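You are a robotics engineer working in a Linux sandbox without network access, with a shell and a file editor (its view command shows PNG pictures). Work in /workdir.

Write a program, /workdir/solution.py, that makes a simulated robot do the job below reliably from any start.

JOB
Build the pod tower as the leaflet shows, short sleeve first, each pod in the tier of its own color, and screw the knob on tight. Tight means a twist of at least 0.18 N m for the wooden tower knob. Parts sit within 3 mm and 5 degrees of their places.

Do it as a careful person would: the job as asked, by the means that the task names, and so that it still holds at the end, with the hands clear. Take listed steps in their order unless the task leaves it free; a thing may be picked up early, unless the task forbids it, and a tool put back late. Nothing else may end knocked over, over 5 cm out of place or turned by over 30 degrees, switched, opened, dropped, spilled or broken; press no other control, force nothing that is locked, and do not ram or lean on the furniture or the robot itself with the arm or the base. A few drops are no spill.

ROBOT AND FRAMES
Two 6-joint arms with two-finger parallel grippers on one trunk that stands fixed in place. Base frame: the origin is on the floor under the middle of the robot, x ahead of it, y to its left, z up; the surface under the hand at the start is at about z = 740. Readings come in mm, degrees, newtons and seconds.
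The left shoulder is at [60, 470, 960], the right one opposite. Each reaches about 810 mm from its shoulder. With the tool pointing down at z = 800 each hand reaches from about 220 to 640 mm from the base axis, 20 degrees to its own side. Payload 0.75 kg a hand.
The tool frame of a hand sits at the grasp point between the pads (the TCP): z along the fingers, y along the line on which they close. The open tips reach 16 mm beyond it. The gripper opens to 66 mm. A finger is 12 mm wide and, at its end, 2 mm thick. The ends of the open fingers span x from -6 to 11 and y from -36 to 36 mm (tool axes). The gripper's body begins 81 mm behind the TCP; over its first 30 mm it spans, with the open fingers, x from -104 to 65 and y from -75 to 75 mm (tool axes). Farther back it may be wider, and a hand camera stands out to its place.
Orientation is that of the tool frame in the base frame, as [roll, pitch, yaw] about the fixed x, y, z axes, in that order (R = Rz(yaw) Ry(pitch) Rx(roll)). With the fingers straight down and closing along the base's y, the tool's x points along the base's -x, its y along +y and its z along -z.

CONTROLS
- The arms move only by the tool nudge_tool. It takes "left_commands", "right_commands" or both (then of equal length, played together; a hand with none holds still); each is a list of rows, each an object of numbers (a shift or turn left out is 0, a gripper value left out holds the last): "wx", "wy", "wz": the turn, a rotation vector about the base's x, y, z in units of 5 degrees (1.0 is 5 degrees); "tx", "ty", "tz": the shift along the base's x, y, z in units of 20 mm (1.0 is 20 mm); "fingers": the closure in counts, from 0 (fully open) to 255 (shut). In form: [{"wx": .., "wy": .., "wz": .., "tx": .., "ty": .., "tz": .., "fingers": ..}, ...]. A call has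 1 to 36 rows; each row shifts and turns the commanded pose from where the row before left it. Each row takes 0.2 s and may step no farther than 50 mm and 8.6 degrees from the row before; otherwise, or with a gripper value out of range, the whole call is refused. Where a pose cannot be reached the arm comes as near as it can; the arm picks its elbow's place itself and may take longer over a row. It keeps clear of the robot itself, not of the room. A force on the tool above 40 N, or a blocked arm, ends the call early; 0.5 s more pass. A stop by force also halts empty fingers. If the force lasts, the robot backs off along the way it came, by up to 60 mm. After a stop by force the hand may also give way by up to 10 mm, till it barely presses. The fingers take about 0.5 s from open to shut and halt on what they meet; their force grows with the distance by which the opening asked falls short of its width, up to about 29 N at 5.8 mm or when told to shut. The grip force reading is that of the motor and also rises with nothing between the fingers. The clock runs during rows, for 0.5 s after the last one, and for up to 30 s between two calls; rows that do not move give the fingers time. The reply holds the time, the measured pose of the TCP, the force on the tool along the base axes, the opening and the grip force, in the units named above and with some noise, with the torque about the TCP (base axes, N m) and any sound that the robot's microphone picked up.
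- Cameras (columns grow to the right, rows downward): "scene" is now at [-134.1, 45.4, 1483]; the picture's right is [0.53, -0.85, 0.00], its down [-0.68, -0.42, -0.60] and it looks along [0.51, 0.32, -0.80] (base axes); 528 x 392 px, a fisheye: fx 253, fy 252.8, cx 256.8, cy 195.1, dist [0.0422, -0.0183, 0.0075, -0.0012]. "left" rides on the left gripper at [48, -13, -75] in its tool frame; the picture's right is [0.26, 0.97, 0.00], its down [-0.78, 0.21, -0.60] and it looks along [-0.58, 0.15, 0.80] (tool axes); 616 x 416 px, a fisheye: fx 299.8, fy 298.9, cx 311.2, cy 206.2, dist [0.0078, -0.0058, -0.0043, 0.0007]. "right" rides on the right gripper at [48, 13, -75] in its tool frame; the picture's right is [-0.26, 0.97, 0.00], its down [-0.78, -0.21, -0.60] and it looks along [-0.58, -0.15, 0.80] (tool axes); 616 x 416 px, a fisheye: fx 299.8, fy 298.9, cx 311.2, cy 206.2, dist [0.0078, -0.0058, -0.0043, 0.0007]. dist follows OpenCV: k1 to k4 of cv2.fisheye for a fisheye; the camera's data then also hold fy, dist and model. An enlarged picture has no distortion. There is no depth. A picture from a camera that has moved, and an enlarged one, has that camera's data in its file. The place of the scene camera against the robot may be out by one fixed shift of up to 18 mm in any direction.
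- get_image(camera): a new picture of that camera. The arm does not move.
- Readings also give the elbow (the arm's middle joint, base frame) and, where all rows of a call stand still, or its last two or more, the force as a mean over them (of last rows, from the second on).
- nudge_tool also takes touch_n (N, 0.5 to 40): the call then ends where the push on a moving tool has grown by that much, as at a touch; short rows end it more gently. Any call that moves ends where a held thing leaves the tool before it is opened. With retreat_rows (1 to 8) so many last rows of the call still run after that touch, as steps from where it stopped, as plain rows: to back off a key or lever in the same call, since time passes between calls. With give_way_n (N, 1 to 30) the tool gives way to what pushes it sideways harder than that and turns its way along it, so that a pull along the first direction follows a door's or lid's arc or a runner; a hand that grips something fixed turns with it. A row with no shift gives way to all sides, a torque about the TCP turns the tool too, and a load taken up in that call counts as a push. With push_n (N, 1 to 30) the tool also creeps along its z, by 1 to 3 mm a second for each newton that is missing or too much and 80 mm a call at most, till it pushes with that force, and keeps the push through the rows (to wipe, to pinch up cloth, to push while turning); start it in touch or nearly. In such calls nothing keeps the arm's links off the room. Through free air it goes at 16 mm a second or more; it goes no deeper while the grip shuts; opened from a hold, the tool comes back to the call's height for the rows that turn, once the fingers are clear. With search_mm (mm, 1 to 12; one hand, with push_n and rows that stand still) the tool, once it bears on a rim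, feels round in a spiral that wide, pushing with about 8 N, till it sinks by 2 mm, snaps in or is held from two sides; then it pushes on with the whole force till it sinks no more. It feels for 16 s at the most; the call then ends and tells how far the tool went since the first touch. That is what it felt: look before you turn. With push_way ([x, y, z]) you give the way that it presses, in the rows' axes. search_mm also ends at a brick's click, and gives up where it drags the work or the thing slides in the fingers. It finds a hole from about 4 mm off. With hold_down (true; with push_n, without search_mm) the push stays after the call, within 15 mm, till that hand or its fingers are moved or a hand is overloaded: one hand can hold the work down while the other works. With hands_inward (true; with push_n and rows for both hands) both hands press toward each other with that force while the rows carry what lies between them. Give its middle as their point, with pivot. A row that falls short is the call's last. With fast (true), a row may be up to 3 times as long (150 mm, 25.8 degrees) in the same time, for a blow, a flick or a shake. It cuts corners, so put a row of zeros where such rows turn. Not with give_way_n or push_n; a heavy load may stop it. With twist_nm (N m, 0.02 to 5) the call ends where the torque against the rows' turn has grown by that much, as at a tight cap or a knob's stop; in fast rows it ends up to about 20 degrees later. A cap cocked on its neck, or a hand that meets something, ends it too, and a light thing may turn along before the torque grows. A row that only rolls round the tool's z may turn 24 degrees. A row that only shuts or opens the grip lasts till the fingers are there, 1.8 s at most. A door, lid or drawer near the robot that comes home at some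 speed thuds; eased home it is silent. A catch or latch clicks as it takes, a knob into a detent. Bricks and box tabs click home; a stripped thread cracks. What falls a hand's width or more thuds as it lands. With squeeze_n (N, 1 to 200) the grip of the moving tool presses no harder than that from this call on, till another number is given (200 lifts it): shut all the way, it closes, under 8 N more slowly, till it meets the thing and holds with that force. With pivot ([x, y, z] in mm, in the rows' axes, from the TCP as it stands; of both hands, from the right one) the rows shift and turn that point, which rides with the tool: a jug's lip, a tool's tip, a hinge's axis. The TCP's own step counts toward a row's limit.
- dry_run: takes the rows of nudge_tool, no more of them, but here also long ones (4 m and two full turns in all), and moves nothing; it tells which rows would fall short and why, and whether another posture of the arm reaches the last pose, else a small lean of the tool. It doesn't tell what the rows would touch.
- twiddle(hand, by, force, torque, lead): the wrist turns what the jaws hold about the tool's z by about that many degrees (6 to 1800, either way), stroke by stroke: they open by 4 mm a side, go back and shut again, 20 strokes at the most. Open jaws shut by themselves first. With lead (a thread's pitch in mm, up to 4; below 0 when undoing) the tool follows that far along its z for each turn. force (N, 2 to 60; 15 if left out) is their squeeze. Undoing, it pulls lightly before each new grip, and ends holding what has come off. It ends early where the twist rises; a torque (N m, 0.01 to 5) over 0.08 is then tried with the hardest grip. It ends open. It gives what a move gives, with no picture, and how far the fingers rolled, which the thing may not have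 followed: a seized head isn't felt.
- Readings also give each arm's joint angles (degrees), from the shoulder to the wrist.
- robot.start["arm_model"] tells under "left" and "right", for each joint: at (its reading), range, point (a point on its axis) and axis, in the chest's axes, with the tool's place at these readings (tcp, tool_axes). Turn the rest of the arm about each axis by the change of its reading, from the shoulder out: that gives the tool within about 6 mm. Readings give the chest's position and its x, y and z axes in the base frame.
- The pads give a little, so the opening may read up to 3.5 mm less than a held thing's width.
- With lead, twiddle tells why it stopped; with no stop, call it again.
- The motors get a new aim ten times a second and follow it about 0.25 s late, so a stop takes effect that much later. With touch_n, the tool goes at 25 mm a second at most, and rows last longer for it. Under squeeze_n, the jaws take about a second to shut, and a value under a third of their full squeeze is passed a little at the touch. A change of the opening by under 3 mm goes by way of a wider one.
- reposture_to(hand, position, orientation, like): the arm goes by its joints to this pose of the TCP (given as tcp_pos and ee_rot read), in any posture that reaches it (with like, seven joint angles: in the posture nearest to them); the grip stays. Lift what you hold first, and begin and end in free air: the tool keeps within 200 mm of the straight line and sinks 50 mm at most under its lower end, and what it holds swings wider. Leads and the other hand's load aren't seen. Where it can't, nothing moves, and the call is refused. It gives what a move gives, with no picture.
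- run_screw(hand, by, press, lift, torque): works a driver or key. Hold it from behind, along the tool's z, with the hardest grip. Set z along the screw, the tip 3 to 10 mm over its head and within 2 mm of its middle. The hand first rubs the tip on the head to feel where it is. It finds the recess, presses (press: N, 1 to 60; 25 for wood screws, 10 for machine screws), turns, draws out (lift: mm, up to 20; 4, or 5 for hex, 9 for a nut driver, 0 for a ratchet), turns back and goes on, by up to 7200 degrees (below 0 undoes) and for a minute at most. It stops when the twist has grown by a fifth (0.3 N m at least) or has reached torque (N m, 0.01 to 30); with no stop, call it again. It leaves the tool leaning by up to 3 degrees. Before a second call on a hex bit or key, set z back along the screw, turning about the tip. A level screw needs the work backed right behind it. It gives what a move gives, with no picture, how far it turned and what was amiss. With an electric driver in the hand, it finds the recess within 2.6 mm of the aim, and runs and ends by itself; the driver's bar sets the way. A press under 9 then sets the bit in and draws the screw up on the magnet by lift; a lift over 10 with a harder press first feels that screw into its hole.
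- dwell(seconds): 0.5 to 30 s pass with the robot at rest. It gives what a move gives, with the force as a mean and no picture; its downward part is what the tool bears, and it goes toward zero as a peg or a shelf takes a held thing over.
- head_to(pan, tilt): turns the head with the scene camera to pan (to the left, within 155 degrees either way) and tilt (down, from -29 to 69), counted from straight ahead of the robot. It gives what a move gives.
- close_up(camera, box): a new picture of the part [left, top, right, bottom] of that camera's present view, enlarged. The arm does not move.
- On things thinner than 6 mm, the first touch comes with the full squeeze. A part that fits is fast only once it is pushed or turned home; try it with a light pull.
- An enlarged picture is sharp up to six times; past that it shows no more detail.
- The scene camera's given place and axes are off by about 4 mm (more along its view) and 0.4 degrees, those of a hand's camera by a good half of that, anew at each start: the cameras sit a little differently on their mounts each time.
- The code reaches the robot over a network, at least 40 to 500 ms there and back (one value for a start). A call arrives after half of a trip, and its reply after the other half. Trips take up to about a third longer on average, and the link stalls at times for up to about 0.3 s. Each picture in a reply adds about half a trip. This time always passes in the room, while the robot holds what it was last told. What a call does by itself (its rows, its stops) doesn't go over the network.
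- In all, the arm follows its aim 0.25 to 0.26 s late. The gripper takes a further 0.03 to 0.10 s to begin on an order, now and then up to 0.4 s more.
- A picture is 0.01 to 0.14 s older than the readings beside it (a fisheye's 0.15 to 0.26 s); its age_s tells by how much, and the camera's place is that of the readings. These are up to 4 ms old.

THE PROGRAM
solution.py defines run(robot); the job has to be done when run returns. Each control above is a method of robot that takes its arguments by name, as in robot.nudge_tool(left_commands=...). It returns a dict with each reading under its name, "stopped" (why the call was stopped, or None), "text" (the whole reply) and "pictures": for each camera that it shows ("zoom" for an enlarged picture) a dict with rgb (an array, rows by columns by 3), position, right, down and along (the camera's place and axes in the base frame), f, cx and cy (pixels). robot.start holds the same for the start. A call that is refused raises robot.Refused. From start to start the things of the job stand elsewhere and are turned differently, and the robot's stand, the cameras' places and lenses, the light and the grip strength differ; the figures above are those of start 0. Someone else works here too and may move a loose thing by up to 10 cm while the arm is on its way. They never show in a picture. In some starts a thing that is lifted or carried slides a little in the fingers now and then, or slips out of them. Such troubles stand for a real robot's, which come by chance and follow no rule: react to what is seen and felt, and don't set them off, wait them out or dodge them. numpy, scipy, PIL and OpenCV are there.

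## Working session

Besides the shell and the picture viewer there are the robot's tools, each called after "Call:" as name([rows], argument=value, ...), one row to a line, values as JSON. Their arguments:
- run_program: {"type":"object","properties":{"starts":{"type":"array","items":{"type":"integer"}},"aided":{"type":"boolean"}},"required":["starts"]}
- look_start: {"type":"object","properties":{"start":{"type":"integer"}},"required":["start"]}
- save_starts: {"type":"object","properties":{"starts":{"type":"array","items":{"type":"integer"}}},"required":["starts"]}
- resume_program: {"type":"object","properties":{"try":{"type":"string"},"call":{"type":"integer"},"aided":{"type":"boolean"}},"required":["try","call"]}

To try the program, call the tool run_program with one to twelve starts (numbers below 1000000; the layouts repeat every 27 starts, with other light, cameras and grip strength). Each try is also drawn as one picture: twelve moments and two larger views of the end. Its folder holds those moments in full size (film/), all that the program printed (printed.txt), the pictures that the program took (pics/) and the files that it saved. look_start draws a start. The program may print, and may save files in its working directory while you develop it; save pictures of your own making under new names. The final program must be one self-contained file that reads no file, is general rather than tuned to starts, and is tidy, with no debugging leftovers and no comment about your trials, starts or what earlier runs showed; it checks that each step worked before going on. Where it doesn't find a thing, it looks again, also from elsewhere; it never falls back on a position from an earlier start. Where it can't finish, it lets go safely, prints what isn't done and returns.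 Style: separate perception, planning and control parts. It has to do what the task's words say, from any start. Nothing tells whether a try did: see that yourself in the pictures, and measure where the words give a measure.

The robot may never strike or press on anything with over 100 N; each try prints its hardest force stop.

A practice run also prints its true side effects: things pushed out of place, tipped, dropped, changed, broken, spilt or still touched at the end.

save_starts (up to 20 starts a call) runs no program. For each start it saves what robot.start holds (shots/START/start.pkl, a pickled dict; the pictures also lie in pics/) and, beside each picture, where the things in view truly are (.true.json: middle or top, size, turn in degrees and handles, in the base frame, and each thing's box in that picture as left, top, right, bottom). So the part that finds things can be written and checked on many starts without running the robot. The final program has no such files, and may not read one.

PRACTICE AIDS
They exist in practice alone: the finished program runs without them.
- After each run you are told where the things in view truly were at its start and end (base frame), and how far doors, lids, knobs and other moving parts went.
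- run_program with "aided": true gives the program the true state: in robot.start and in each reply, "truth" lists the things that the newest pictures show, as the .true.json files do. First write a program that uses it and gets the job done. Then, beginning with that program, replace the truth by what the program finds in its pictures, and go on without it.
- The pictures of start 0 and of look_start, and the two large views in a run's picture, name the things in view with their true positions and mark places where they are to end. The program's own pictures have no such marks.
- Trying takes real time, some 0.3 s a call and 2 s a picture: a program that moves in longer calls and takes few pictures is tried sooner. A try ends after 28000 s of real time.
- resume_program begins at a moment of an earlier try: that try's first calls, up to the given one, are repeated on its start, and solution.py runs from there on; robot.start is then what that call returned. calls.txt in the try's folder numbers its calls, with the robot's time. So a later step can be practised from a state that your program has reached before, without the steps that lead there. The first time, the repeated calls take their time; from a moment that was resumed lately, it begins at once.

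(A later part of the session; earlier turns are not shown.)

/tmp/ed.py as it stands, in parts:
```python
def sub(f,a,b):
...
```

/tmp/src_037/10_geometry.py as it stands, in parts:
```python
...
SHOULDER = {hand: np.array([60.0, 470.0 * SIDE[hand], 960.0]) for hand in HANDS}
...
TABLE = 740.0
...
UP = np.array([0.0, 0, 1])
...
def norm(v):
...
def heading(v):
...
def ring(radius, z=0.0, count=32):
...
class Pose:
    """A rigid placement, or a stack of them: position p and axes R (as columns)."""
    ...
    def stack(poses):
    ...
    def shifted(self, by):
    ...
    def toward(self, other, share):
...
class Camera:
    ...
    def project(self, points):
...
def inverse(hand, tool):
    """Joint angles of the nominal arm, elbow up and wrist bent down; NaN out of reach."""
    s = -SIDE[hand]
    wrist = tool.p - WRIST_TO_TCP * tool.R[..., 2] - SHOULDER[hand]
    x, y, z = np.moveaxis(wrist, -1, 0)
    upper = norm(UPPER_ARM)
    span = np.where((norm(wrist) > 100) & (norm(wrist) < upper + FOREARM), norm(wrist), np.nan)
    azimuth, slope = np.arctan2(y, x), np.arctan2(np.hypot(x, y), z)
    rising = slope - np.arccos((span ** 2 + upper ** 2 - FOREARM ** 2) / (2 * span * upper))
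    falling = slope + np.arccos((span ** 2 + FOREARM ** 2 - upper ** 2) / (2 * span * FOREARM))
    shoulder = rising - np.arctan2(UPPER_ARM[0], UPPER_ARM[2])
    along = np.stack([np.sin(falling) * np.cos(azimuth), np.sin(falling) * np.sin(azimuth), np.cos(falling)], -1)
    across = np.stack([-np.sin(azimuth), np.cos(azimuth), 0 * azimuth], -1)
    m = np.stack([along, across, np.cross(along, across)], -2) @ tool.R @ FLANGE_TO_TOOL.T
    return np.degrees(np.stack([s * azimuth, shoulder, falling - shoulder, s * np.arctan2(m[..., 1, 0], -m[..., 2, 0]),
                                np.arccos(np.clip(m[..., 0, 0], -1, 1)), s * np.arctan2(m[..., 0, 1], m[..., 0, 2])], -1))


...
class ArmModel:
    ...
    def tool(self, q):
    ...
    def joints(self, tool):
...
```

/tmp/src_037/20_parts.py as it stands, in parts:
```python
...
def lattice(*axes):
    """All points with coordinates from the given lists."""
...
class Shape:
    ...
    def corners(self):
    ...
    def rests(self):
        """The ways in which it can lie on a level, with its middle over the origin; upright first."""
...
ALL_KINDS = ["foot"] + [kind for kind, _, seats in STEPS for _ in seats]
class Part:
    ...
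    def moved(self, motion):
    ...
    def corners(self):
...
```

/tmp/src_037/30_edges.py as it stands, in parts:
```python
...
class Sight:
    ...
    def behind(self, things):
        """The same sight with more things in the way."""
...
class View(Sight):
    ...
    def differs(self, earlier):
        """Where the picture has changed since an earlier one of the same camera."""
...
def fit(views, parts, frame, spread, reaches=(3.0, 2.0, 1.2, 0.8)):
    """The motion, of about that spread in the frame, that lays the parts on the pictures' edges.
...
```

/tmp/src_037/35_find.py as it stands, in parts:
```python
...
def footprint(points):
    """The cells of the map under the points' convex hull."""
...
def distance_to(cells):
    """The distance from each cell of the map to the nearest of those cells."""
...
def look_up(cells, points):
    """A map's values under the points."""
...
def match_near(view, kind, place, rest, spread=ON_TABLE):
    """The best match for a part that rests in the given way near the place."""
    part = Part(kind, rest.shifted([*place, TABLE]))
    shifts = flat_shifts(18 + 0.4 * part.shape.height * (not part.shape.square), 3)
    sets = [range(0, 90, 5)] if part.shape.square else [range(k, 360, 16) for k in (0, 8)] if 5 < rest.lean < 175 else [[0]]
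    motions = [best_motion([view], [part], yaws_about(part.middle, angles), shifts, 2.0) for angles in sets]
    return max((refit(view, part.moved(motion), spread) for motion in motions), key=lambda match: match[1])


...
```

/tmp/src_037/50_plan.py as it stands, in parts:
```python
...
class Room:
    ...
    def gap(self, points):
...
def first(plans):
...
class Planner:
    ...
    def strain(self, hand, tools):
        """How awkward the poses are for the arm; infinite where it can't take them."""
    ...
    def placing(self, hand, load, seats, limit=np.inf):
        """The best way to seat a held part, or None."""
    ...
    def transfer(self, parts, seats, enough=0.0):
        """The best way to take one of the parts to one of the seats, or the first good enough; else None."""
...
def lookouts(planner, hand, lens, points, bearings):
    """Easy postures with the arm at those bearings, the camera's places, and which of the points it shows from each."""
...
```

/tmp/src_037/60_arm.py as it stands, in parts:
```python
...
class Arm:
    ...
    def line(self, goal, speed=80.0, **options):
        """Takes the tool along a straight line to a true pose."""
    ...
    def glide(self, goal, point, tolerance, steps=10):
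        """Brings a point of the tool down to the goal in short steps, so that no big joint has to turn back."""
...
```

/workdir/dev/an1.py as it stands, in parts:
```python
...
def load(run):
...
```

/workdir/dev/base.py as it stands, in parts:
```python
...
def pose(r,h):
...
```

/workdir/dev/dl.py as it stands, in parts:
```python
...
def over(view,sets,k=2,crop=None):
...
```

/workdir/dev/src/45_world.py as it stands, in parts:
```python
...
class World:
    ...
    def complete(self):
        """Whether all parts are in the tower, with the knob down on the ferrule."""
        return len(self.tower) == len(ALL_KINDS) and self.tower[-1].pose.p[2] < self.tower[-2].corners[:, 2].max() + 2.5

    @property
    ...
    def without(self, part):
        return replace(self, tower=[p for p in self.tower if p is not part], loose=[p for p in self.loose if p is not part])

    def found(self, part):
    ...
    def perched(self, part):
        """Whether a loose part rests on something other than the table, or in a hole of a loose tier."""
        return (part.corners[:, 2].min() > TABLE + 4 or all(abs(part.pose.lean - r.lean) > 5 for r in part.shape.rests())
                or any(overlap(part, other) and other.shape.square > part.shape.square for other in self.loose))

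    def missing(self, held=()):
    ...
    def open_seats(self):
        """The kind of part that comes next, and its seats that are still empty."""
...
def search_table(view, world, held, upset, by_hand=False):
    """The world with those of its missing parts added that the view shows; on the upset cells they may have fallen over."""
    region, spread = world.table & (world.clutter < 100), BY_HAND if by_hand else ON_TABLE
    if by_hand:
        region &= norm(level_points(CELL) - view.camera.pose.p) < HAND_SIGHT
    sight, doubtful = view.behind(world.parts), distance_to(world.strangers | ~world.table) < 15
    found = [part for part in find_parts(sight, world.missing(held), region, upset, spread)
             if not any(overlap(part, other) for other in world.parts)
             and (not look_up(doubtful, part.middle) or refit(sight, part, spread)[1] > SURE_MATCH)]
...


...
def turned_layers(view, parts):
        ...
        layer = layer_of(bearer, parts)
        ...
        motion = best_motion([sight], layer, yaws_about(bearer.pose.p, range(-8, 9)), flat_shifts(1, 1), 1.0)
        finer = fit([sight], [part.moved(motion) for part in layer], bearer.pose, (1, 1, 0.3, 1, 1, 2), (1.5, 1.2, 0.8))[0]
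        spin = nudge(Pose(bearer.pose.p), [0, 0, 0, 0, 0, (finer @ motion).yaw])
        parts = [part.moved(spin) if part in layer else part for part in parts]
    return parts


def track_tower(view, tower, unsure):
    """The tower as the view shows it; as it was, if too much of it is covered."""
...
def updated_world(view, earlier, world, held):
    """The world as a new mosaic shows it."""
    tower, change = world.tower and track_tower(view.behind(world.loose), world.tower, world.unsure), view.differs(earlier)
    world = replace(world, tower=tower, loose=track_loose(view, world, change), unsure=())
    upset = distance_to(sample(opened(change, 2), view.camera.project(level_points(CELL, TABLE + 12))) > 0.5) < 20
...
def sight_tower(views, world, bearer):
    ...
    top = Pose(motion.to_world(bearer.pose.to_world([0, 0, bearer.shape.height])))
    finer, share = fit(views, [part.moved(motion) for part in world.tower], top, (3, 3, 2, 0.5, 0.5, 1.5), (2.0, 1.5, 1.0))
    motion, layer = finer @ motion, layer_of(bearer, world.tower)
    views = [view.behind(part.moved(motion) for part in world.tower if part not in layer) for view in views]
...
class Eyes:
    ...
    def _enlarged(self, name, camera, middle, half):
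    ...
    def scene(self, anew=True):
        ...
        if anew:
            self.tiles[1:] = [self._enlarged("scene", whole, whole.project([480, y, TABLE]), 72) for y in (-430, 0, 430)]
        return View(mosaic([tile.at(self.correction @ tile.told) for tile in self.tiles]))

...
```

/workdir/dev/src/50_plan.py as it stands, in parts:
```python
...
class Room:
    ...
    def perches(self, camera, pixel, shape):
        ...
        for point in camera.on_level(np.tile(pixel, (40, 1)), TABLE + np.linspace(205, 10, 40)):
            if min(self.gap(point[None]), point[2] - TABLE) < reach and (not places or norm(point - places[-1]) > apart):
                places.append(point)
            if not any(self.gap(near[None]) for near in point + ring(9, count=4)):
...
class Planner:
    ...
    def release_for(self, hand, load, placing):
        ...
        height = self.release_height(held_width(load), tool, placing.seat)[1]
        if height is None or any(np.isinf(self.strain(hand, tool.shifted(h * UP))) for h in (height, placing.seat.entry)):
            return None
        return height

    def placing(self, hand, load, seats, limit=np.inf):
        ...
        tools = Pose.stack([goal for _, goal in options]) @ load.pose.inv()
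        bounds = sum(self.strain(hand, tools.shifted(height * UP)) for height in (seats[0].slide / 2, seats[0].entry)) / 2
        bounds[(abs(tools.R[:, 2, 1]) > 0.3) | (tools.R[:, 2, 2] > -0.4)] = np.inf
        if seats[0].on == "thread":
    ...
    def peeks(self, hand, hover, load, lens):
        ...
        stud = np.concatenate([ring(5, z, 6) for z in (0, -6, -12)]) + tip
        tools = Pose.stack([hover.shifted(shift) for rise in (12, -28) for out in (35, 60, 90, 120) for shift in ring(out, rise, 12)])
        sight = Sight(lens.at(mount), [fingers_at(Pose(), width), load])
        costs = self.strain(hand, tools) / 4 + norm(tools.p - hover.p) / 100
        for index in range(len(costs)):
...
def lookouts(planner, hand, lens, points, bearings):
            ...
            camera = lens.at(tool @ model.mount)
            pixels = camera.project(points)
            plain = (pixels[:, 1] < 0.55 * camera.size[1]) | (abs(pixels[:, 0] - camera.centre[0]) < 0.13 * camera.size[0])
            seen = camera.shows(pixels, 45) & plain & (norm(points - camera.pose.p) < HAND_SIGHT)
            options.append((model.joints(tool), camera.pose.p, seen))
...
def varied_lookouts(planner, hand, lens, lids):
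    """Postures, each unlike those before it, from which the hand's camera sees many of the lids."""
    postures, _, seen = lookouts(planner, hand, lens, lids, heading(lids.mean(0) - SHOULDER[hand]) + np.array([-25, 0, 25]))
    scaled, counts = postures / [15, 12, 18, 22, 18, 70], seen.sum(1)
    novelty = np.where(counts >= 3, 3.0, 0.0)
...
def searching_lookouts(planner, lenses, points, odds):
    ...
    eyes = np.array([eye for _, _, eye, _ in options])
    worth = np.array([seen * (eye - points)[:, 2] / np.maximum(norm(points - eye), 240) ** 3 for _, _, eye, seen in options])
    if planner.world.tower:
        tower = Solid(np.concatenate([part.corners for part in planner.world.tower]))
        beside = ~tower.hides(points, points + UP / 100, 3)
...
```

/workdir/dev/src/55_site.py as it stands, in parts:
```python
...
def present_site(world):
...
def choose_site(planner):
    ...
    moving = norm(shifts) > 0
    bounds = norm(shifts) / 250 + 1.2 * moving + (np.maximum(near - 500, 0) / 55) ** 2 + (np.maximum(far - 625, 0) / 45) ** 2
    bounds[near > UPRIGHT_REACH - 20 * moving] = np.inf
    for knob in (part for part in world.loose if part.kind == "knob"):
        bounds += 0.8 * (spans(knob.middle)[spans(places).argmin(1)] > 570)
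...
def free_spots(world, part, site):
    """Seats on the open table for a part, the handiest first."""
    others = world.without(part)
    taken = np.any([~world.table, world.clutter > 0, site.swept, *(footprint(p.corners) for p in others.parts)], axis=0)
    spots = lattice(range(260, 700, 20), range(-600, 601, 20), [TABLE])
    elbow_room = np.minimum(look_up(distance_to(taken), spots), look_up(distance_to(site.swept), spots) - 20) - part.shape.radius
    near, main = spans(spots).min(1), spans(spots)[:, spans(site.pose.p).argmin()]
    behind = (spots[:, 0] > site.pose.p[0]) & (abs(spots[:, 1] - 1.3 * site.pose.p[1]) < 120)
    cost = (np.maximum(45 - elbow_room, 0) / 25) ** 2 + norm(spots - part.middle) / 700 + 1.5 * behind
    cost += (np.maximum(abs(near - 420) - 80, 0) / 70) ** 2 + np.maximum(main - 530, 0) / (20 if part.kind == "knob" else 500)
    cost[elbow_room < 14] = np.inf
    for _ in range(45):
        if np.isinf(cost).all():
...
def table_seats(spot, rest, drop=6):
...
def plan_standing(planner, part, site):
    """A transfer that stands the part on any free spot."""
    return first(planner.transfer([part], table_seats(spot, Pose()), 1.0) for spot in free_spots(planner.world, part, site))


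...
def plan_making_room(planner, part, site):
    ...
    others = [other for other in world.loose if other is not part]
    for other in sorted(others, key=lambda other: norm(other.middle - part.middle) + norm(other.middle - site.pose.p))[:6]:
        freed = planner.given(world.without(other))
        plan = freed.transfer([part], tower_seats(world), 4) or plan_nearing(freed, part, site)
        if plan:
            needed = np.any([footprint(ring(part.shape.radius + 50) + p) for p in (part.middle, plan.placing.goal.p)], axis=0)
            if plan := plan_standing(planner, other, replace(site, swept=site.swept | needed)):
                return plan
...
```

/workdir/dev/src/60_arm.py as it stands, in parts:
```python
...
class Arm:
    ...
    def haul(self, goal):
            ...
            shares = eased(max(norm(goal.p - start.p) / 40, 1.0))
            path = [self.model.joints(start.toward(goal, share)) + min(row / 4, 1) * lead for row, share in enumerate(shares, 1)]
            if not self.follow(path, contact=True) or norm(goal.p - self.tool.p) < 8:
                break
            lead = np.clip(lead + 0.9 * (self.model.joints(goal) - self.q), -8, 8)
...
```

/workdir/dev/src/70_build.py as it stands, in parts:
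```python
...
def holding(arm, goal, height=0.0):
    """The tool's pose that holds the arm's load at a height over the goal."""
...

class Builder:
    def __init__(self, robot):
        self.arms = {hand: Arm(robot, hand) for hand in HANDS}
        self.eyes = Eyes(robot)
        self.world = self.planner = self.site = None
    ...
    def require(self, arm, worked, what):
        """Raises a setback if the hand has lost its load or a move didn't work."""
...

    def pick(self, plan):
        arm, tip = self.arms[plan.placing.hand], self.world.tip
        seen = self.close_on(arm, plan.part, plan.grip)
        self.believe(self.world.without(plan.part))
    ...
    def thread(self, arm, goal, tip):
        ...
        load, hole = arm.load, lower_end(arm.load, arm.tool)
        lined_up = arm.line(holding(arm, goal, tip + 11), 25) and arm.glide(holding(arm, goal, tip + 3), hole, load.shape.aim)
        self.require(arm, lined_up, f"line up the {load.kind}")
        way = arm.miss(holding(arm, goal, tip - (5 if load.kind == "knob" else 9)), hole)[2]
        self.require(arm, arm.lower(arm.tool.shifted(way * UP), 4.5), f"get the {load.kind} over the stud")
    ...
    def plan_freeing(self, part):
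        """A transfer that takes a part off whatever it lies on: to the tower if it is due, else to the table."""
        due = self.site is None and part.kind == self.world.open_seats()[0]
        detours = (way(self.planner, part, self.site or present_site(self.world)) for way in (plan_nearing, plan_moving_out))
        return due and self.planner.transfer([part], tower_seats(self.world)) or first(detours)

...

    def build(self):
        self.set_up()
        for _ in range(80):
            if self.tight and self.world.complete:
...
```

```bash
cd /workdir; cat > /tmp/e2.py <<'EOF'
exec(open('/tmp/ed.py').read())
sub('10_geometry.py','''    return np.degrees(np.stack([s * azimuth, shoulder, falling - shoulder, s * np.arctan2(m[..., 1, 0], -m[..., 2, 0]),
                                np.arccos(np.clip(m[..., 0, 0], -1, 1)), s * np.arctan2(m[..., 0, 1], m[..., 0, 2])], -1))
''','''    twist, roll = np.arctan2(m[..., 1, 0], -m[..., 2, 0]), np.arctan2(m[..., 0, 1], m[..., 0, 2])
    bend = np.arccos(np.clip(m[..., 0, 0], -1, 1))
    return np.degrees(np.stack([s * azimuth, shoulder, falling - shoulder, s * twist, bend, s * roll], -1))
''')
sub('35_find.py','''    sets = [range(0, 90, 5)] if part.shape.square else [range(k, 360, 16) for k in (0, 8)] if 5 < rest.lean < 175 else [[0]]
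''','''    if part.shape.square:
        sets = [range(0, 90, 5)]
    else:
        sets = [range(0, 360, 16), range(8, 360, 16)] if 5 < rest.lean < 175 else [[0]]
''')
sub('45_world.py','''        return len(self.tower) == len(ALL_KINDS) and self.tower[-1].pose.p[2] < self.tower[-2].corners[:, 2].max() + 2.5
''','''        tower = self.tower
        return len(tower) == len(ALL_KINDS) and tower[-1].pose.p[2] < tower[-2].corners[:, 2].max() + 2.5
''')
sub('45_world.py','''        return replace(self, tower=[p for p in self.tower if p is not part], loose=[p for p in self.loose if p is not part])
''','''        tower, loose = ([other for other in parts if other is not part] for parts in (self.tower, self.loose))
        return replace(self, tower=tower, loose=loose)
''')
sub('45_world.py','''        return (part.corners[:, 2].min() > TABLE + 4 or all(abs(part.pose.lean - r.lean) > 5 for r in part.shape.rests())
''','''        return (part.corners[:, 2].min() > TABLE + 4
                or all(abs(part.pose.lean - rest.lean) > 5 for rest in part.shape.rests())
''')
sub('45_world.py','''"""The world with those of its missing parts added that the view shows; on the upset cells they may have fallen over."""''','''"""The world with those of its missing parts added that the view shows, upright or fallen on an upset cell."""''')
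sub('45_world.py','''        finer = fit([sight], [part.moved(motion) for part in layer], bearer.pose, (1, 1, 0.3, 1, 1, 2), (1.5, 1.2, 0.8))[0]
''','''        turned = [part.moved(motion) for part in layer]
        finer, _ = fit([sight], turned, bearer.pose, (1, 1, 0.3, 1, 1, 2), (1.5, 1.2, 0.8))
''')
sub('45_world.py','''    tower, change = world.tower and track_tower(view.behind(world.loose), world.tower, world.unsure), view.differs(earlier)
''','''    change = view.differs(earlier)
    tower = world.tower and track_tower(view.behind(world.loose), world.tower, world.unsure)
''')
sub('45_world.py','''    finer, share = fit(views, [part.moved(motion) for part in world.tower], top, (3, 3, 2, 0.5, 0.5, 1.5), (2.0, 1.5, 1.0))
''','''    shifted = [part.moved(motion) for part in world.tower]
    finer, share = fit(views, shifted, top, (3, 3, 2, 0.5, 0.5, 1.5), (2.0, 1.5, 1.0))
''')
sub('45_world.py','''            self.tiles[1:] = [self._enlarged("scene", whole, whole.project([480, y, TABLE]), 72) for y in (-430, 0, 430)]
''','''            middles = whole.project(lattice([480], (-430, 0, 430), [TABLE]))
            self.tiles[1:] = [self._enlarged("scene", whole, middle, 72) for middle in middles]
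''')
sub('50_plan.py','''            if min(self.gap(point[None]), point[2] - TABLE) < reach and (not places or norm(point - places[-1]) > apart):
''','''            borne = min(self.gap(point[None]), point[2] - TABLE) < reach
            if borne and (not places or norm(point - places[-1]) > apart):
''')
sub('50_plan.py','''        if height is None or any(np.isinf(self.strain(hand, tool.shifted(h * UP))) for h in (height, placing.seat.entry)):
            return None
        return height
''','''        ends = [] if height is None else [tool.shifted(h * UP) for h in (height, placing.seat.entry)]
        return height if all(np.isfinite(self.strain(hand, end)) for end in ends) else None
''')
sub('50_plan.py','''        bounds = sum(self.strain(hand, tools.shifted(height * UP)) for height in (seats[0].slide / 2, seats[0].entry)) / 2
''','''        bounds = sum(self.strain(hand, tools.shifted(h * UP)) for h in (seats[0].slide / 2, seats[0].entry)) / 2
''')
sub('50_plan.py','''        tools = Pose.stack([hover.shifted(shift) for rise in (12, -28) for out in (35, 60, 90, 120) for shift in ring(out, rise, 12)])
''','''        tools = Pose.stack([hover.shifted(shift) for rise in (12, -28) for out in (35, 60, 90, 120)
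                            for shift in ring(out, rise, 12)])
''')
sub('50_plan.py','''            pixels = camera.project(points)
            plain = (pixels[:, 1] < 0.55 * camera.size[1]) | (abs(pixels[:, 0] - camera.centre[0]) < 0.13 * camera.size[0])
''','''            pixels, (width, depth) = camera.project(points), camera.size
            plain = (pixels[:, 1] < 0.55 * depth) | (abs(pixels[:, 0] - camera.centre[0]) < 0.13 * width)
''')
sub('50_plan.py','''    postures, _, seen = lookouts(planner, hand, lens, lids, heading(lids.mean(0) - SHOULDER[hand]) + np.array([-25, 0, 25]))
''','''    bearings = heading(lids.mean(0) - SHOULDER[hand]) + np.array([-25, 0, 25])
    postures, _, seen = lookouts(planner, hand, lens, lids, bearings)
''')
sub('50_plan.py','''    worth = np.array([seen * (eye - points)[:, 2] / np.maximum(norm(points - eye), 240) ** 3 for _, _, eye, seen in options])
''','''    worth = np.array([seen * (eye - points)[:, 2] / np.maximum(norm(points - eye), 240) ** 3
                      for _, _, eye, seen in options])
''')
sub('55_site.py','''    bounds = norm(shifts) / 250 + 1.2 * moving + (np.maximum(near - 500, 0) / 55) ** 2 + (np.maximum(far - 625, 0) / 45) ** 2
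''','''    bounds = norm(shifts) / 250 + 1.2 * moving
    bounds += (np.maximum(near - 500, 0) / 55) ** 2 + (np.maximum(far - 625, 0) / 45) ** 2
''')
sub('55_site.py','''    others = world.without(part)
    taken = np.any([~world.table, world.clutter > 0, site.swept, *(footprint(p.corners) for p in others.parts)], axis=0)
''','''    others = [footprint(other.corners) for other in world.without(part).parts]
    taken = np.any([~world.table, world.clutter > 0, site.swept, *others], axis=0)
''')
sub('55_site.py','''    elbow_room = np.minimum(look_up(distance_to(taken), spots), look_up(distance_to(site.swept), spots) - 20) - part.shape.radius
''','''    elbow_room = look_up(np.minimum(distance_to(taken), distance_to(site.swept) - 20), spots) - part.shape.radius
''')
sub('55_site.py','''    cost += (np.maximum(abs(near - 420) - 80, 0) / 70) ** 2 + np.maximum(main - 530, 0) / (20 if part.kind == "knob" else 500)
''','''    cost += (np.maximum(abs(near - 420) - 80, 0) / 70) ** 2
    cost += np.maximum(main - 530, 0) / (20 if part.kind == "knob" else 500)
''')
sub('55_site.py','''    return first(planner.transfer([part], table_seats(spot, Pose()), 1.0) for spot in free_spots(planner.world, part, site))
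''','''    spots = free_spots(planner.world, part, site)
    return first(planner.transfer([part], table_seats(spot, Pose()), 1.0) for spot in spots)
''')
sub('55_site.py','''    for other in sorted(others, key=lambda other: norm(other.middle - part.middle) + norm(other.middle - site.pose.p))[:6]:
''','''    others.sort(key=lambda other: norm(other.middle - part.middle) + norm(other.middle - site.pose.p))
    for other in others[:6]:
''')
sub('55_site.py','''            needed = np.any([footprint(ring(part.shape.radius + 50) + p) for p in (part.middle, plan.placing.goal.p)], axis=0)
''','''            around = ring(part.shape.radius + 50)
            needed = footprint(around + part.middle) | footprint(around + plan.placing.goal.p)
''')
sub('60_arm.py','''            path = [self.model.joints(start.toward(goal, share)) + min(row / 4, 1) * lead for row, share in enumerate(shares, 1)]
''','''            path = [self.model.joints(start.toward(goal, share)) + min(row / 4, 1) * lead
                    for row, share in enumerate(shares, 1)]
''')
sub('70_build.py','''        lined_up = arm.line(holding(arm, goal, tip + 11), 25) and arm.glide(holding(arm, goal, tip + 3), hole, load.shape.aim)
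        self.require(arm, lined_up, f"line up the {load.kind}")
''','''        high, low = holding(arm, goal, tip + 11), holding(arm, goal, tip + 3)
        self.require(arm, arm.line(high, 25) and arm.glide(low, hole, load.shape.aim), f"line up the {load.kind}")
''')
sub('70_build.py','''        due = self.site is None and part.kind == self.world.open_seats()[0]
        detours = (way(self.planner, part, self.site or present_site(self.world)) for way in (plan_nearing, plan_moving_out))
''','''        due, site = self.site is None and part.kind == self.world.open_seats()[0], self.site or present_site(self.world)
        detours = (way(self.planner, part, site) for way in (plan_nearing, plan_moving_out))
''')
sub('70_build.py','''class Builder:
    def __init__''','''class Builder:
    """Does the job step by step, looking at the table between the steps."""

    def __init__''')
sub('70_build.py','''    def pick(self, plan):
''','''    def pick(self, plan):
        """Grips a part and lifts it clear: off the post, if it is on it."""
''')
sub('70_build.py','''    def build(self):
''','''    def build(self):
        """Takes step after step until the scene camera shows the tower complete."""
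''')
EOF
python3 /tmp/e2.py; awk 'length>120{print FILENAME": "FNR": "length}' dev/src/*.py; ./mk.sh "LIMIT=3200"; cat dev/v8.py | head -60; (timeout 500 python3 dev/v8.py 7 0 1 2 | tail -4)
```

```text
2713 solution.py
# offline planning rehearsal on saved surveys, with the Builder's own decisions; args: seed starts..
exec(open('/workdir/dev/dl.py').read())
class FakeArm:
    load=None
    def __init__(s,h,rng): s.hand=h; s.model=ArmModel(h)
def desc(p): 
    t=p.part.pose@p.grip; return '%s%s%d'%(''.join(w[0] for w in p.part.kind.split()),p.placing.hand[0].upper(),180-t.lean+.5)+('(c%.0f)'%p.cost if p.cost>4.5 else '')+('>%d,%d'%tuple(p.placing.goal.p[:2]) if p.placing.seat.on=='table' else '')+('/lean%d'%p.placing.goal.lean if 5<p.placing.goal.lean<175 else '')
class Fake(Builder):
    def __init__(s,w,rng):
        s.arms={h:FakeArm(h,rng) for h in HANDS}; s.site=None; s.sought=set(); s.setbacks=0; s.squarings=0; s.rng=rng; s.txt=[]; s.believe(w); s.moves=0
    def move(s,p,what):
        if p is None: raise Stuck(what)
        s.moves+=1
        w=s.world.without(p.part)
        if s.rng and (s.moves==1 or s.rng.random()<0.06):
            for _ in range(50):
                rests=p.part.shape.rests(); rest=rests[s.rng.integers(len(rests))] if s.moves>1 or p.part.kind=='knob' else Pose()
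                a=p.part.pose.p if s.moves==1 else p.part.pose.p+s.rng.random()*(p.placing.goal.p-p.part.pose.p)
                q=p.part.at(Pose([*(a[:2]+75*rz(s.rng.random()*360)[:2,0]),TABLE],rz(s.rng.random()*360))@rest)
                taken=np.any([~w.table,w.clutter>0,*(footprint(x.corners) for x in w.parts)],axis=0)
                if look_up(distance_to(taken),q.corners).min()>4: s.txt.append('[%s to %d,%d lean %d]'%(q.kind,*q.middle[:2],q.pose.lean)); return s.believe(replace(w,loose=w.loose+[q]))
        q=Part(p.part.kind,p.placing.seat.pose); s.txt.append(desc(p))
        s.believe(replace(w,loose=w.loose+[q]) if p.placing.seat.on=='table' else replace(w,tower=w.tower+[q]))
    def drag(s,site):
        pose=site.pose if not s.rng else Pose(site.pose.p+[*s.rng.normal(0,4,2),0],rz(site.pose.yaw+s.rng.normal(0,2)))
        s.txt.append('drag%s>%d,%d'%(site.hand[0].upper(),*pose.p[:2])); s.believe(replace(s.world,tower=[s.world.foot.at(pose)]))
    def doubt(s,p): pass
    def seek(s,k): raise Stuck('missing '+k)
def world_of(s):
    f='/tmp/w%d.pkl'%s
    if not os.path.exists(f):
        out=pickle.load(open(glob.glob(f'/workdir/runs/02[018]_start{s}/survey.pkl')[0],'rb'))
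        w=first_world(View(mosaic([Camera(p) for p,t in out])))
        for p in list(w.loose):
            t=min(out[0][1],key=lambda t:norm((p.middle-t['centre'])[:2]))
            if NM.get(t['name'])!=p.kind: print('  (%s taken for %s)'%(t['name'],p.kind)); w=w.without(p)
        for t in out[0][1]:
            k=NM.get(t['name'])
            if k and k in w.missing() and all(norm((p.middle-t['centre'])[:2])>35 for p in w.parts): print('  (not seen: %s)'%k); w.loose.append(Part(k,Pose([*t['centre'][:2],TABLE])))
        pickle.dump(plain(w),open(f,'wb'))
    return ld(f)
if __name__=='__main__':
  seed=int(sys.argv[1])
  for s in map(int,sys.argv[2:]):
    b=Fake(world_of(s),np.random.default_rng(seed*100+s) if seed else None); t0=time.time(); res='ok'
    try:
        for i in range(45):
            if len(b.world.tower)==15: break
            b.next_step()
        else: res='LOOP'
    except Stuck as e: res='STUCK %s'%e
    if res!='ok': pickle.dump(plain(b.world),open('/tmp/bad_%d_%d.pkl'%(seed,s),'wb'))
    print(s,res,'%d moves %.0fs'%(b.moves,time.time()-t0),' '.join(t for t in b.txt if '>' in t or '[' in t or '(' in t),flush=True)
0 ok 19 moves 12s [red pod to 453,-19 lean 0] gpL0>340,280 gpL20>460,360 kL0>440,440 ssL10>400,320 dragL>368,86
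1 ok 19 moves 14s [knob to 375,-179 lean 0] kR0>460,-360 dragR>373,-132 [knob to 387,-318 lean 134] kR35>396,-320/lean71 kR22>420,-360
2 ok 19 moves 18s dragR>411,86 [knob to 565,-15 lean 134] kL36>328,186/lean71 kL35(c6)>320,200 [red pod to 469,320 lean 179] rpL55(c6)>481,320/lean75
```

Call:
run_program(starts=[137,138,139,140,141,142], aided=true)

```text
start 137: the program ran to its end; ended at 1381 s after 634 calls; force stops 0; side effects: none; picture: runs/038_start137/film.png
truly, at the start (base frame, mm): pod tower foot middle [458.0, 23.0, 824.0], turned -146.0 degrees; short spacer sleeve middle [496.0, -113.0, 754.0], turned -164.0 degrees; red tower tier middle [584.0, 225.0, 752.0], turned 5.0 degrees; dark roast pod middle [367.0, 366.0, 762.0], turned -7.0 degrees; dark roast pod middle [316.0, -254.0, 762.0], turned 172.0 degrees; dark roast pod middle [514.0, -409.0, 762.0], turned -95.0 degrees; dark roast pod middle [466.0, 274.0, 762.0], turned -34.0 degrees; long spacer sleeve middle [406.0, 218.0, 767.0], turned -104.0 degrees; green tower tier middle [667.0, -253.0, 752.0], turned 0.0 degrees; decaf pod middle [427.0, -372.0, 762.0], turned -152.0 degrees; decaf pod middle [625.0, 18.0, 762.0], turned -45.0 degrees; decaf pod middle [310.0, 54.0, 762.0], turned 155.0 degrees; decaf pod middle [550.0, -275.0, 762.0], turned 170.0 degrees; brass ferrule middle [393.0, -111.0, 746.0], turned 57.0 degrees; wooden tower knob middle [596.0, -92.0, 757.0], turned -157.0 degrees
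truly, at the end (base frame, mm): pod tower foot middle [388.0, 74.0, 824.0], turned -147.0 degrees; red tower tier middle [389.0, 74.0, 794.0], turned 123.0 degrees; dark roast pod middle [435.0, 63.0, 782.0], turned 19.0 degrees; dark roast pod middle [341.0, 82.0, 782.0], turned -45.0 degrees; dark roast pod middle [379.0, 28.0, 782.0], turned 43.0 degrees; dark roast pod middle [398.0, 121.0, 782.0], turned -12.0 degrees; green tower tier middle [389.0, 75.0, 872.0], turned 31.0 degrees; decaf pod middle [377.0, 28.0, 860.0], turned 7.0 degrees; decaf pod middle [435.0, 63.0, 860.0], turned -95.0 degrees; decaf pod middle [401.0, 121.0, 860.0], turned 138.0 degrees; decaf pod middle [341.0, 86.0, 860.0], turned -137.0 degrees; brass ferrule middle [389.0, 74.0, 890.0], turned -66.0 degrees; wooden tower knob middle [388.0, 74.0, 913.0], turned -68.0 degrees; whole shallot middle [372.0, -501.0, 755.0], turned -20.0 degrees; brown mailer left front ear middle [344.0, -684.0, 741.0], turned to -0.0 degrees (shut 90.0, open 0.0); brown mailer left inner wall middle [443.0, -611.0, 741.0], turned to 0.0 degrees (shut 90.0, open 0.0)
truly, parts that move: brown mailer left front ear turns from 90 (shut) to 0 (open) degrees: -0 at the start, -0 to -0 on the way, -0 at the end; brown mailer left inner wall turns from 90 (shut) to 0 (open) degrees: 0 at the start, 0 to 0 on the way, 0 at the end
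Setback: could not get the ferrule over the stud.
The tower is built and the knob is tight.

start 138: the program ran to its end; ended at 1163 s after 562 calls; force stops 0; side effects: none; picture: runs/038_start138/film.png
truly, at the start (base frame, mm): pod tower foot middle [412.0, 56.0, 824.0], turned -83.0 degrees; short spacer sleeve middle [270.0, 112.0, 754.0], turned 174.0 degrees; red tower tier middle [524.0, 223.0, 752.0], turned -82.0 degrees; dark roast pod middle [313.0, 238.0, 762.0], turned -137.0 degrees; dark roast pod middle [355.0, -335.0, 762.0], turned -74.0 degrees; dark roast pod middle [345.0, -259.0, 762.0], turned -45.0 degrees; dark roast pod middle [555.0, 340.0, 762.0], turned 59.0 degrees; long spacer sleeve middle [358.0, -102.0, 767.0], turned -43.0 degrees; green tower tier middle [500.0, -116.0, 752.0], turned -88.0 degrees; decaf pod middle [278.0, -158.0, 762.0], turned -78.0 degrees; decaf pod middle [404.0, 288.0, 762.0], turned -156.0 degrees; decaf pod middle [405.0, 210.0, 762.0], turned -31.0 degrees; decaf pod middle [444.0, -276.0, 762.0], turned 174.0 degrees; brass ferrule middle [280.0, -32.0, 746.0], turned -26.0 degrees; wooden tower knob middle [531.0, -278.0, 757.0], turned 176.0 degrees; leaflet middle [745.0, 43.0, 873.0], turned -81.0 degrees
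truly, at the end (base frame, mm): pod tower foot middle [417.0, 66.0, 824.0], turned -76.0 degrees; red tower tier middle [416.0, 67.0, 794.0], turned -167.0 degrees; dark roast pod middle [441.0, 107.0, 782.0], turned -107.0 degrees; dark roast pod middle [456.0, 42.0, 782.0], turned 108.0 degrees; dark roast pod middle [390.0, 27.0, 782.0], turned -161.0 degrees; dark roast pod middle [375.0, 92.0, 782.0], turned -172.0 degrees; long spacer sleeve middle [416.0, 66.0, 833.0], turned -131.0 degrees; green tower tier middle [416.0, 66.0, 872.0], turned -76.0 degrees; decaf pod middle [391.0, 25.0, 860.0], turned 149.0 degrees; decaf pod middle [374.0, 90.0, 860.0], turned -178.0 degrees; decaf pod middle [441.0, 107.0, 860.0], turned 5.0 degrees; decaf pod middle [457.0, 41.0, 860.0], turned 101.0 degrees; brass ferrule middle [416.0, 66.0, 890.0], turned 92.0 degrees; wooden tower knob middle [417.0, 66.0, 913.0], turned 140.0 degrees; whole shallot middle [322.0, -451.0, 755.0], turned -20.0 degrees; brown mailer left front ear middle [293.0, -634.0, 741.0], turned to -0.0 degrees (shut 90.0, open 0.0)
truly, parts that move: brown mailer left front ear turns from 90 (shut) to 0 (open) degrees: -0 at the start, -0 to -0 on the way, -0 at the end
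Setback: could not catch the thread with the knob.
The tower is built and the knob is tight.

start 139: the program ran to its end; ended at 1261 s after 557 calls; force stops 0; side effects: none; picture: runs/038_start139/film.png
truly, at the start (base frame, mm): pod tower foot middle [490.0, -8.0, 824.0], turned -88.0 degrees; short spacer sleeve middle [411.0, -118.0, 754.0], turned 171.0 degrees; red tower tier middle [598.0, 205.0, 752.0], turned 148.0 degrees; dark roast pod middle [539.0, 378.0, 762.0], turned 178.0 degrees; dark roast pod middle [416.0, -284.0, 762.0], turned 88.0 degrees; dark roast pod middle [568.0, -114.0, 762.0], turned -5.0 degrees; dark roast pod middle [332.0, 191.0, 762.0], turned -48.0 degrees; long spacer sleeve middle [315.0, 10.0, 767.0], turned -33.0 degrees; green tower tier middle [547.0, -307.0, 752.0], turned -157.0 degrees; decaf pod middle [330.0, -215.0, 762.0], turned -117.0 degrees; decaf pod middle [443.0, 319.0, 762.0], turned 39.0 degrees; decaf pod middle [608.0, 2.0, 762.0], turned -65.0 degrees; decaf pod middle [397.0, -351.0, 762.0], turned 11.0 degrees; brass ferrule middle [363.0, -48.0, 746.0], turned -102.0 degrees; wooden tower knob middle [455.0, 199.0, 757.0], turned 30.0 degrees
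truly, at the end (base frame, mm): pod tower foot middle [418.0, 89.0, 824.0], turned -87.0 degrees; red tower tier middle [418.0, 89.0, 794.0], turned 94.0 degrees; dark roast pod middle [449.0, 125.0, 782.0], turned 145.0 degrees; dark roast pod middle [454.0, 58.0, 782.0], turned -88.0 degrees; dark roast pod middle [387.0, 54.0, 782.0], turned 10.0 degrees; dark roast pod middle [382.0, 122.0, 782.0], turned 113.0 degrees; long spacer sleeve middle [418.0, 89.0, 833.0], turned 26.0 degrees; green tower tier middle [418.0, 89.0, 872.0], turned 3.0 degrees; decaf pod middle [382.0, 122.0, 860.0], turned 122.0 degrees; decaf pod middle [385.0, 54.0, 860.0], turned -12.0 degrees; decaf pod middle [450.0, 125.0, 860.0], turned -43.0 degrees; decaf pod middle [454.0, 56.0, 860.0], turned -70.0 degrees; brass ferrule middle [418.0, 89.0, 890.0], turned -170.0 degrees; wooden tower knob middle [418.0, 89.0, 913.0], turned 90.0 degrees; whole shallot middle [372.0, -501.0, 755.0], turned -20.0 degrees; brown mailer left front ear middle [343.0, -684.0, 741.0], turned to -0.0 degrees (shut 90.0, open 0.0)
truly, parts that move: brown mailer left front ear turns from 90 (shut) to 0 (open) degrees: -0 at the start, -0 to -0 on the way, -0 at the end
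Setback: the ferrule slipped out of the fingers.
Setback: could not catch the thread with the knob.
The tower is built and the knob is tight.

start 140: the program ran to its end; ended at 1470 s after 615 calls; force stops 0; side effects: none; picture: runs/038_start140/film.png
truly, at the start (base frame, mm): pod tower foot middle [571.0, -15.0, 824.0], turned 58.0 degrees; short spacer sleeve middle [453.0, 61.0, 754.0], turned 66.0 degrees; red tower tier middle [546.0, 215.0, 752.0], turned -87.0 degrees; dark roast pod middle [338.0, 140.0, 762.0], turned 161.0 degrees; dark roast pod middle [486.0, -362.0, 762.0], turned -5.0 degrees; dark roast pod middle [397.0, -406.0, 762.0], turned -87.0 degrees; dark roast pod middle [393.0, -55.0, 762.0], turned -149.0 degrees; long spacer sleeve middle [454.0, -92.0, 767.0], turned -149.0 degrees; green tower tier middle [584.0, -225.0, 752.0], turned 63.0 degrees; decaf pod middle [314.0, -222.0, 762.0], turned 10.0 degrees; decaf pod middle [379.0, 386.0, 762.0], turned 123.0 degrees; decaf pod middle [364.0, 272.0, 762.0], turned 113.0 degrees; decaf pod middle [431.0, -172.0, 762.0], turned 27.0 degrees; brass ferrule middle [399.0, -276.0, 746.0], turned 34.0 degrees; wooden tower knob middle [350.0, 32.0, 757.0], turned 88.0 degrees; whole shallot middle [372.0, -501.0, 755.0], turned -20.0 degrees
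truly, at the end (base frame, mm): pod tower foot middle [391.0, 79.0, 824.0], turned 59.0 degrees; red tower tier middle [390.0, 79.0, 794.0], turned -119.0 degrees; dark roast pod middle [344.0, 66.0, 782.0], turned 26.0 degrees; dark roast pod middle [403.0, 33.0, 782.0], turned -154.0 degrees; dark roast pod middle [437.0, 92.0, 782.0], turned 102.0 degrees; dark roast pod middle [378.0, 126.0, 782.0], turned -62.0 degrees; long spacer sleeve middle [391.0, 80.0, 833.0], turned 150.0 degrees; green tower tier middle [391.0, 79.0, 872.0], turned 58.0 degrees; decaf pod middle [437.0, 90.0, 860.0], turned -126.0 degrees; decaf pod middle [379.0, 126.0, 860.0], turned 17.0 degrees; decaf pod middle [343.0, 68.0, 860.0], turned 82.0 degrees; decaf pod middle [401.0, 31.0, 860.0], turned -94.0 degrees; brass ferrule middle [390.0, 78.0, 890.0], turned -178.0 degrees; wooden tower knob middle [391.0, 79.0, 913.0], turned -41.0 degrees; whole shallot middle [372.0, -501.0, 755.0], turned -20.0 degrees; brown mailer left front ear middle [343.0, -684.0, 741.0], turned to -0.0 degrees (shut 90.0, open 0.0)
truly, parts that move: brown mailer left front ear turns from 90 (shut) to 0 (open) degrees: -0 at the start, -0 to -0 on the way, -0 at the end
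Setback: the red tier is no longer where it was.
Setback: the red pod slipped out of the fingers.
Setback: could not get the ferrule over the stud.
The tower is built and the knob is tight.

start 141: the program ran to its end; ended at 1509 s after 594 calls; force stops 0; side effects: none; picture: runs/038_start141/film.png
truly, at the start (base frame, mm): pod tower foot middle [603.0, 44.0, 824.0], turned -82.0 degrees; short spacer sleeve middle [487.0, 234.0, 754.0], turned 162.0 degrees; red tower tier middle [679.0, 221.0, 752.0], turned -87.0 degrees; dark roast pod middle [414.0, 240.0, 762.0], turned -170.0 degrees; dark roast pod middle [692.0, -77.0, 762.0], turned -144.0 degrees; dark roast pod middle [485.0, -204.0, 762.0], turned 71.0 degrees; dark roast pod middle [460.0, 420.0, 762.0], turned -91.0 degrees; long spacer sleeve middle [562.0, 290.0, 767.0], turned 121.0 degrees; green tower tier middle [685.0, -192.0, 752.0], turned -1.0 degrees; decaf pod middle [470.0, -50.0, 762.0], turned -159.0 degrees; decaf pod middle [620.0, 356.0, 762.0], turned -43.0 degrees; decaf pod middle [522.0, 160.0, 762.0], turned 99.0 degrees; decaf pod middle [490.0, -292.0, 762.0], turned -35.0 degrees; brass ferrule middle [376.0, -75.0, 746.0], turned 113.0 degrees; wooden tower knob middle [393.0, -154.0, 757.0], turned 135.0 degrees
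truly, at the end (base frame, mm): pod tower foot middle [469.0, 135.0, 824.0], turned -82.0 degrees; red tower tier middle [470.0, 135.0, 794.0], turned -174.0 degrees; dark roast pod middle [438.0, 98.0, 782.0], turned 38.0 degrees; dark roast pod middle [432.0, 165.0, 782.0], turned 170.0 degrees; dark roast pod middle [500.0, 173.0, 782.0], turned -94.0 degrees; green tower tier middle [469.0, 135.0, 872.0], turned 97.0 degrees; decaf pod middle [431.0, 165.0, 860.0], turned 46.0 degrees; decaf pod middle [439.0, 98.0, 860.0], turned -111.0 degrees; decaf pod middle [498.0, 173.0, 860.0], turned -100.0 degrees; decaf pod middle [507.0, 106.0, 860.0], turned 90.0 degrees; brass ferrule middle [468.0, 135.0, 890.0], turned 105.0 degrees; wooden tower knob middle [469.0, 135.0, 913.0], turned 173.0 degrees; whole shallot middle [472.0, -450.0, 755.0], turned -20.0 degrees; brown mailer left front ear middle [443.0, -634.0, 741.0], turned to -0.0 degrees (shut 90.0, open 0.0); brown mailer left inner wall middle [543.0, -561.0, 741.0], turned to 0.0 degrees (shut 90.0, open 0.0); brown mailer left wall top middle [543.0, -595.0, 741.0], turned to 0.0 degrees (shut 90.0, open 0.0)
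truly, parts that move: brown mailer left front ear turns from 90 (shut) to 0 (open) degrees: -0 at the start, -0 to -0 on the way, -0 at the end; brown mailer left inner wall turns from 90 (shut) to 0 (open) degrees: 0 at the start, 0 to 0 on the way, 0 at the end; brown mailer left wall top turns from 90 (shut) to 0 (open) degrees: 0 at the start, 0 to 0 on the way, 0 at the end
The tower is built and the knob is tight.

start 142: the program ran to its end; ended at 1204 s after 561 calls; force stops 0; side effects: none; picture: runs/038_start142/film.png
truly, at the start (base frame, mm): pod tower foot middle [460.0, -7.0, 824.0], turned -85.0 degrees; short spacer sleeve middle [313.0, -242.0, 754.0], turned 152.0 degrees; red tower tier middle [443.0, 187.0, 752.0], turned -65.0 degrees; dark roast pod middle [338.0, -121.0, 762.0], turned 81.0 degrees; dark roast pod middle [334.0, -320.0, 762.0], turned -124.0 degrees; dark roast pod middle [550.0, -148.0, 762.0], turned 86.0 degrees; dark roast pod middle [445.0, 399.0, 762.0], turned 21.0 degrees; long spacer sleeve middle [270.0, 284.0, 767.0], turned -24.0 degrees; green tower tier middle [452.0, -346.0, 752.0], turned 8.0 degrees; decaf pod middle [300.0, 37.0, 762.0], turned -80.0 degrees; decaf pod middle [498.0, 325.0, 762.0], turned -88.0 degrees; decaf pod middle [342.0, 326.0, 762.0], turned 2.0 degrees; decaf pod middle [458.0, -145.0, 762.0], turned -174.0 degrees; brass ferrule middle [280.0, 171.0, 746.0], turned 164.0 degrees; wooden tower knob middle [579.0, 49.0, 757.0], turned 33.0 degrees; whole shallot middle [322.0, -501.0, 755.0], turned -20.0 degrees
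truly, at the end (base frame, mm): pod tower foot middle [315.0, 18.0, 824.0], turned -84.0 degrees; red tower tier middle [315.0, 18.0, 794.0], turned -175.0 degrees; dark roast pod middle [284.0, -18.0, 782.0], turned 11.0 degrees; dark roast pod middle [351.0, -12.0, 782.0], turned 106.0 degrees; dark roast pod middle [278.0, 49.0, 782.0], turned 75.0 degrees; green tower tier middle [314.0, 19.0, 872.0], turned -175.0 degrees; decaf pod middle [344.0, 56.0, 860.0], turned -65.0 degrees; decaf pod middle [277.0, 50.0, 860.0], turned -172.0 degrees; decaf pod middle [351.0, -12.0, 860.0], turned -157.0 degrees; decaf pod middle [283.0, -19.0, 860.0], turned -78.0 degrees; brass ferrule middle [314.0, 18.0, 890.0], turned -136.0 degrees; wooden tower knob middle [315.0, 18.0, 913.0], turned 71.0 degrees; whole shallot middle [322.0, -501.0, 755.0], turned -20.0 degrees; brown mailer left inner wall middle [393.0, -611.0, 741.0], turned to 0.0 degrees (shut 90.0, open 0.0); brown mailer left front ear middle [293.0, -684.0, 741.0], turned to -0.0 degrees (shut 90.0, open 0.0); brown mailer left wall top middle [393.0, -645.0, 741.0], turned to 0.0 degrees (shut 90.0, open 0.0)
truly, parts that move: brown mailer left inner wall turns from 90 (shut) to 0 (open) degrees: 0 at the start, 0 to 0 on the way, 0 at the end; brown mailer left front ear turns from 90 (shut) to 0 (open) degrees: -0 at the start, -0 to -0 on the way, -0 at the end; brown mailer left wall top turns from 90 (shut) to 0 (open) degrees: 0 at the start, 0 to 0 on the way, 0 at the end
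Setback: the red tier slipped out of the fingers.
Setback: the knob slipped out of the fingers.
The tower is built and the knob is tight.
```

```bash
cd /workdir/runs; for s in 137 140; do echo == $s; grep -n -B12 -A12 "SETBACK could not get the ferrule" 038_start$s/log.txt | cut -d- -f2- | cut -c1-170; done
```

```text
== 137
 435   944   sight_tower  => 0.59 tip moved [-0.8 -1.2  1.1] yaw 0.6 err [ 1.8 -3.5  1.1] yaw -0.4 
 437   948   settle  => True miss [ 0.2 -0.2 -0.8] 
 443   961 survey  => tower 13 loose 2 missing [] | foot err [ 2.7 -2.2 -0. ] yaw -0.9 skews ['2.5/1.0', '-1.7/-2.0'] (2s)
 443   961 pick T(ferrule@[ 393.1 -113.7  740. ] tilt30 cost0.3 Pl(right post [390.7  71.8 884. ] rel0))
 446   972   sight_part ferrule@[ 393.1 -113.7  740. ] => 0.90 moved [-1.   0.5 -1.8] err [-0.9 -2.2 -1.8] 
 448   976   settle  => True miss [-0.1  0.1  0. ] 
 449   978   fingers  => 26.9 
 450   980 place Pl(right post [390.7  71.8 884. ] rel0)
 456   991   sight_load  => 0.97 moved [ 0.  -0.4 -2.7] turned [ 0.   1.7 -0. ] err [ 2.1 -2.7  0.7] lean 2.0/0 
 456   991   sight_tower  => 0.79 tip moved [-1.7 -0.9  1.8] yaw -0.2 err [ 0.9 -3.2  1.8] yaw -1.0 lean 1.4/0 
 464  1001   glide  => True miss [ 0.3  0.4 -2.8] 
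 467  1007   lower  => False miss [2.2 2.4 4.9] F [-3.6, -6.2, 9.7] 
212: 467  1007   SETBACK could not get the ferrule over the stud
 468  1009 place Pl(right post [390.7  71.8 884. ] rel0)
 474  1014   sight_load  => 0.93 moved [ 0.  -0.1  1.1] turned [ 0.1 12.3 -0.1] err [ 3.3 -2.   0.4] lean 12.6/12 
 474  1014   sight_tower  => 0.74 tip moved [-2.4 -1.1  2.3] yaw 0.0 err [ 0.2 -3.3  2.3] yaw -0.8 lean 1.2/0 
 482  1026   glide  => True miss [ 0.1  0.4 -2.7] 
 484  1028   lower  => True miss [ 1.8  1.  -0.7] F [0.5, 1.5, 1.3] 
 485  1028   sight_load  => 0.98 moved [ 0.2  0.1 -0.9] turned [-0.  -0.1  0. ] err [ 1.7 -2.2  1.1] lean 2.5/3 
 486  1031   lower  => True miss [1.4 0.6 4.5] F [1.4, 0.7, 2.1] 
 493  1041   seating  => 0.91 moved [-0.2 -0.6 -0.7] yaw -0.0 err [ 2.4 -2.7 -0.7] 
 493  1041 survey  => tower 14 loose 1 missing [] | foot err [ 2.6 -2.1 -0. ] yaw 0.1 skews ['2.1/1.0', '-2.6/-2.0'] (2s)
 493  1041 square_up left P[331.9  32.1 864. ] t35 [0.8 0.6 0. ]
 496  1051   sight_tower  => 0.60 tip moved [0.1 0.2 0.4] yaw -0.9 err [ 2.7 -1.9  0.4] yaw -0.7 
 499  1056   settle  => True miss [ 0.1  0.4 -0.4] 
== 140
 470  1136   seating  => 0.87 moved [ 0.2 -0.2  0.4] yaw 0.0 err [-0.1  2.  -0.6] 
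 470  1136 survey  => tower 13 loose 2 missing [] | foot err [-0.9  2.4 -0. ] yaw 0.4 skews ['1.8/2.0', '-0.1/0.0'] 
 470  1136 pick T(ferrule@[ 400.8 -273.7  740. ] tilt30 cost0.2 Pl(right post [390.1  80.4 884. ] rel0))
 473  1148   sight_part ferrule@[ 400.8 -273.7  740. ] => 0.95 moved [ 0.1 -1.7 -2.2] err [ 1.9  0.5 -2.2] 
 483  1161   settle  => True miss [-0.2 -1.3 -1.6] 
 484  1163   fingers  => 26.6 
 485  1165 place Pl(right post [390.1  80.4 884. ] rel0)
 491  1178   sight_load  => 0.84 moved [-1.  -0.8  2.1] turned [ 0.2 -3.4 -0. ] err [ 1.5  7.  -2.8] lean 3.0/1 
 491  1178   sight_tower  => 0.79 tip moved [-0.5  0.   2.3] yaw 0.2 err [-1.3  2.4  2.3] yaw 0.6 
 496  1185   glide  => True miss [-0.6 -0.  -2.7] 
 497  1187   lower  => True miss [0.6 0.5 4. ] F [0.2, 0.2, 1.7] 
 498  1187   sight_load  => 0.96 moved [ 2.2  0.1 -4. ] turned [-0.   5.3  0. ] err [-0.3  2.9 -0.1] lean 4.4/3 
238: 498  1187   SETBACK could not get the ferrule over the stud
 499  1190 place Pl(right post [390.1  80.4 884. ] rel0)
 505  1196   sight_load  => 0.92 moved [-0.4 -0.4  0.7] turned [-0.  -0.5  0. ] err [ 0.   3.6 -1. ] lean 0.5/1 
 505  1196   sight_tower  => 0.82 tip moved [-0.7 -0.2  2.4] yaw 0.3 err [-1.6  2.2  2.4] yaw 0.7 
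 510  1203   glide  => True miss [-0.  -0.2 -0.2] 
 511  1205   lower  => True miss [1.2 1.  3.1] F [1.5, 4.6, 1.5] 
 512  1205   sight_load  => 0.92 moved [ 0.4  0.2 -0.3] turned [-0.1  0.4  0. ] err [ 0.1  2.9 -0.3] lean 0.9/2 
 513  1209   lower  => True miss [1.  0.7 2.4] F [1.3, 2.5, 1.3] 
 520  1219   seating  => 0.92 moved [-0.1 -0.4 -0.6] yaw 0.0 err [-0.   1.9 -0.6] 
 520  1219 survey  => tower 14 loose 1 missing [] | foot err [-0.9  2.3 -0. ] yaw 0.3 skews ['1.9/2.0', '-0.1/0.0'] 
 520  1219 pick T(knob@[439.7 439.4 740. ] tilt0 cost0.2 Pl(left thread [390.1  80.3 896. ] rel0))
 523  1229   sight_part knob@[439.7 439.4 740. ] => 0.98 moved [ 0.2 -0.  -0.5] err [-4.1  2.4 -0.5] 
 527  1235   settle  => True miss [0.8 0.3 0.7] 
```

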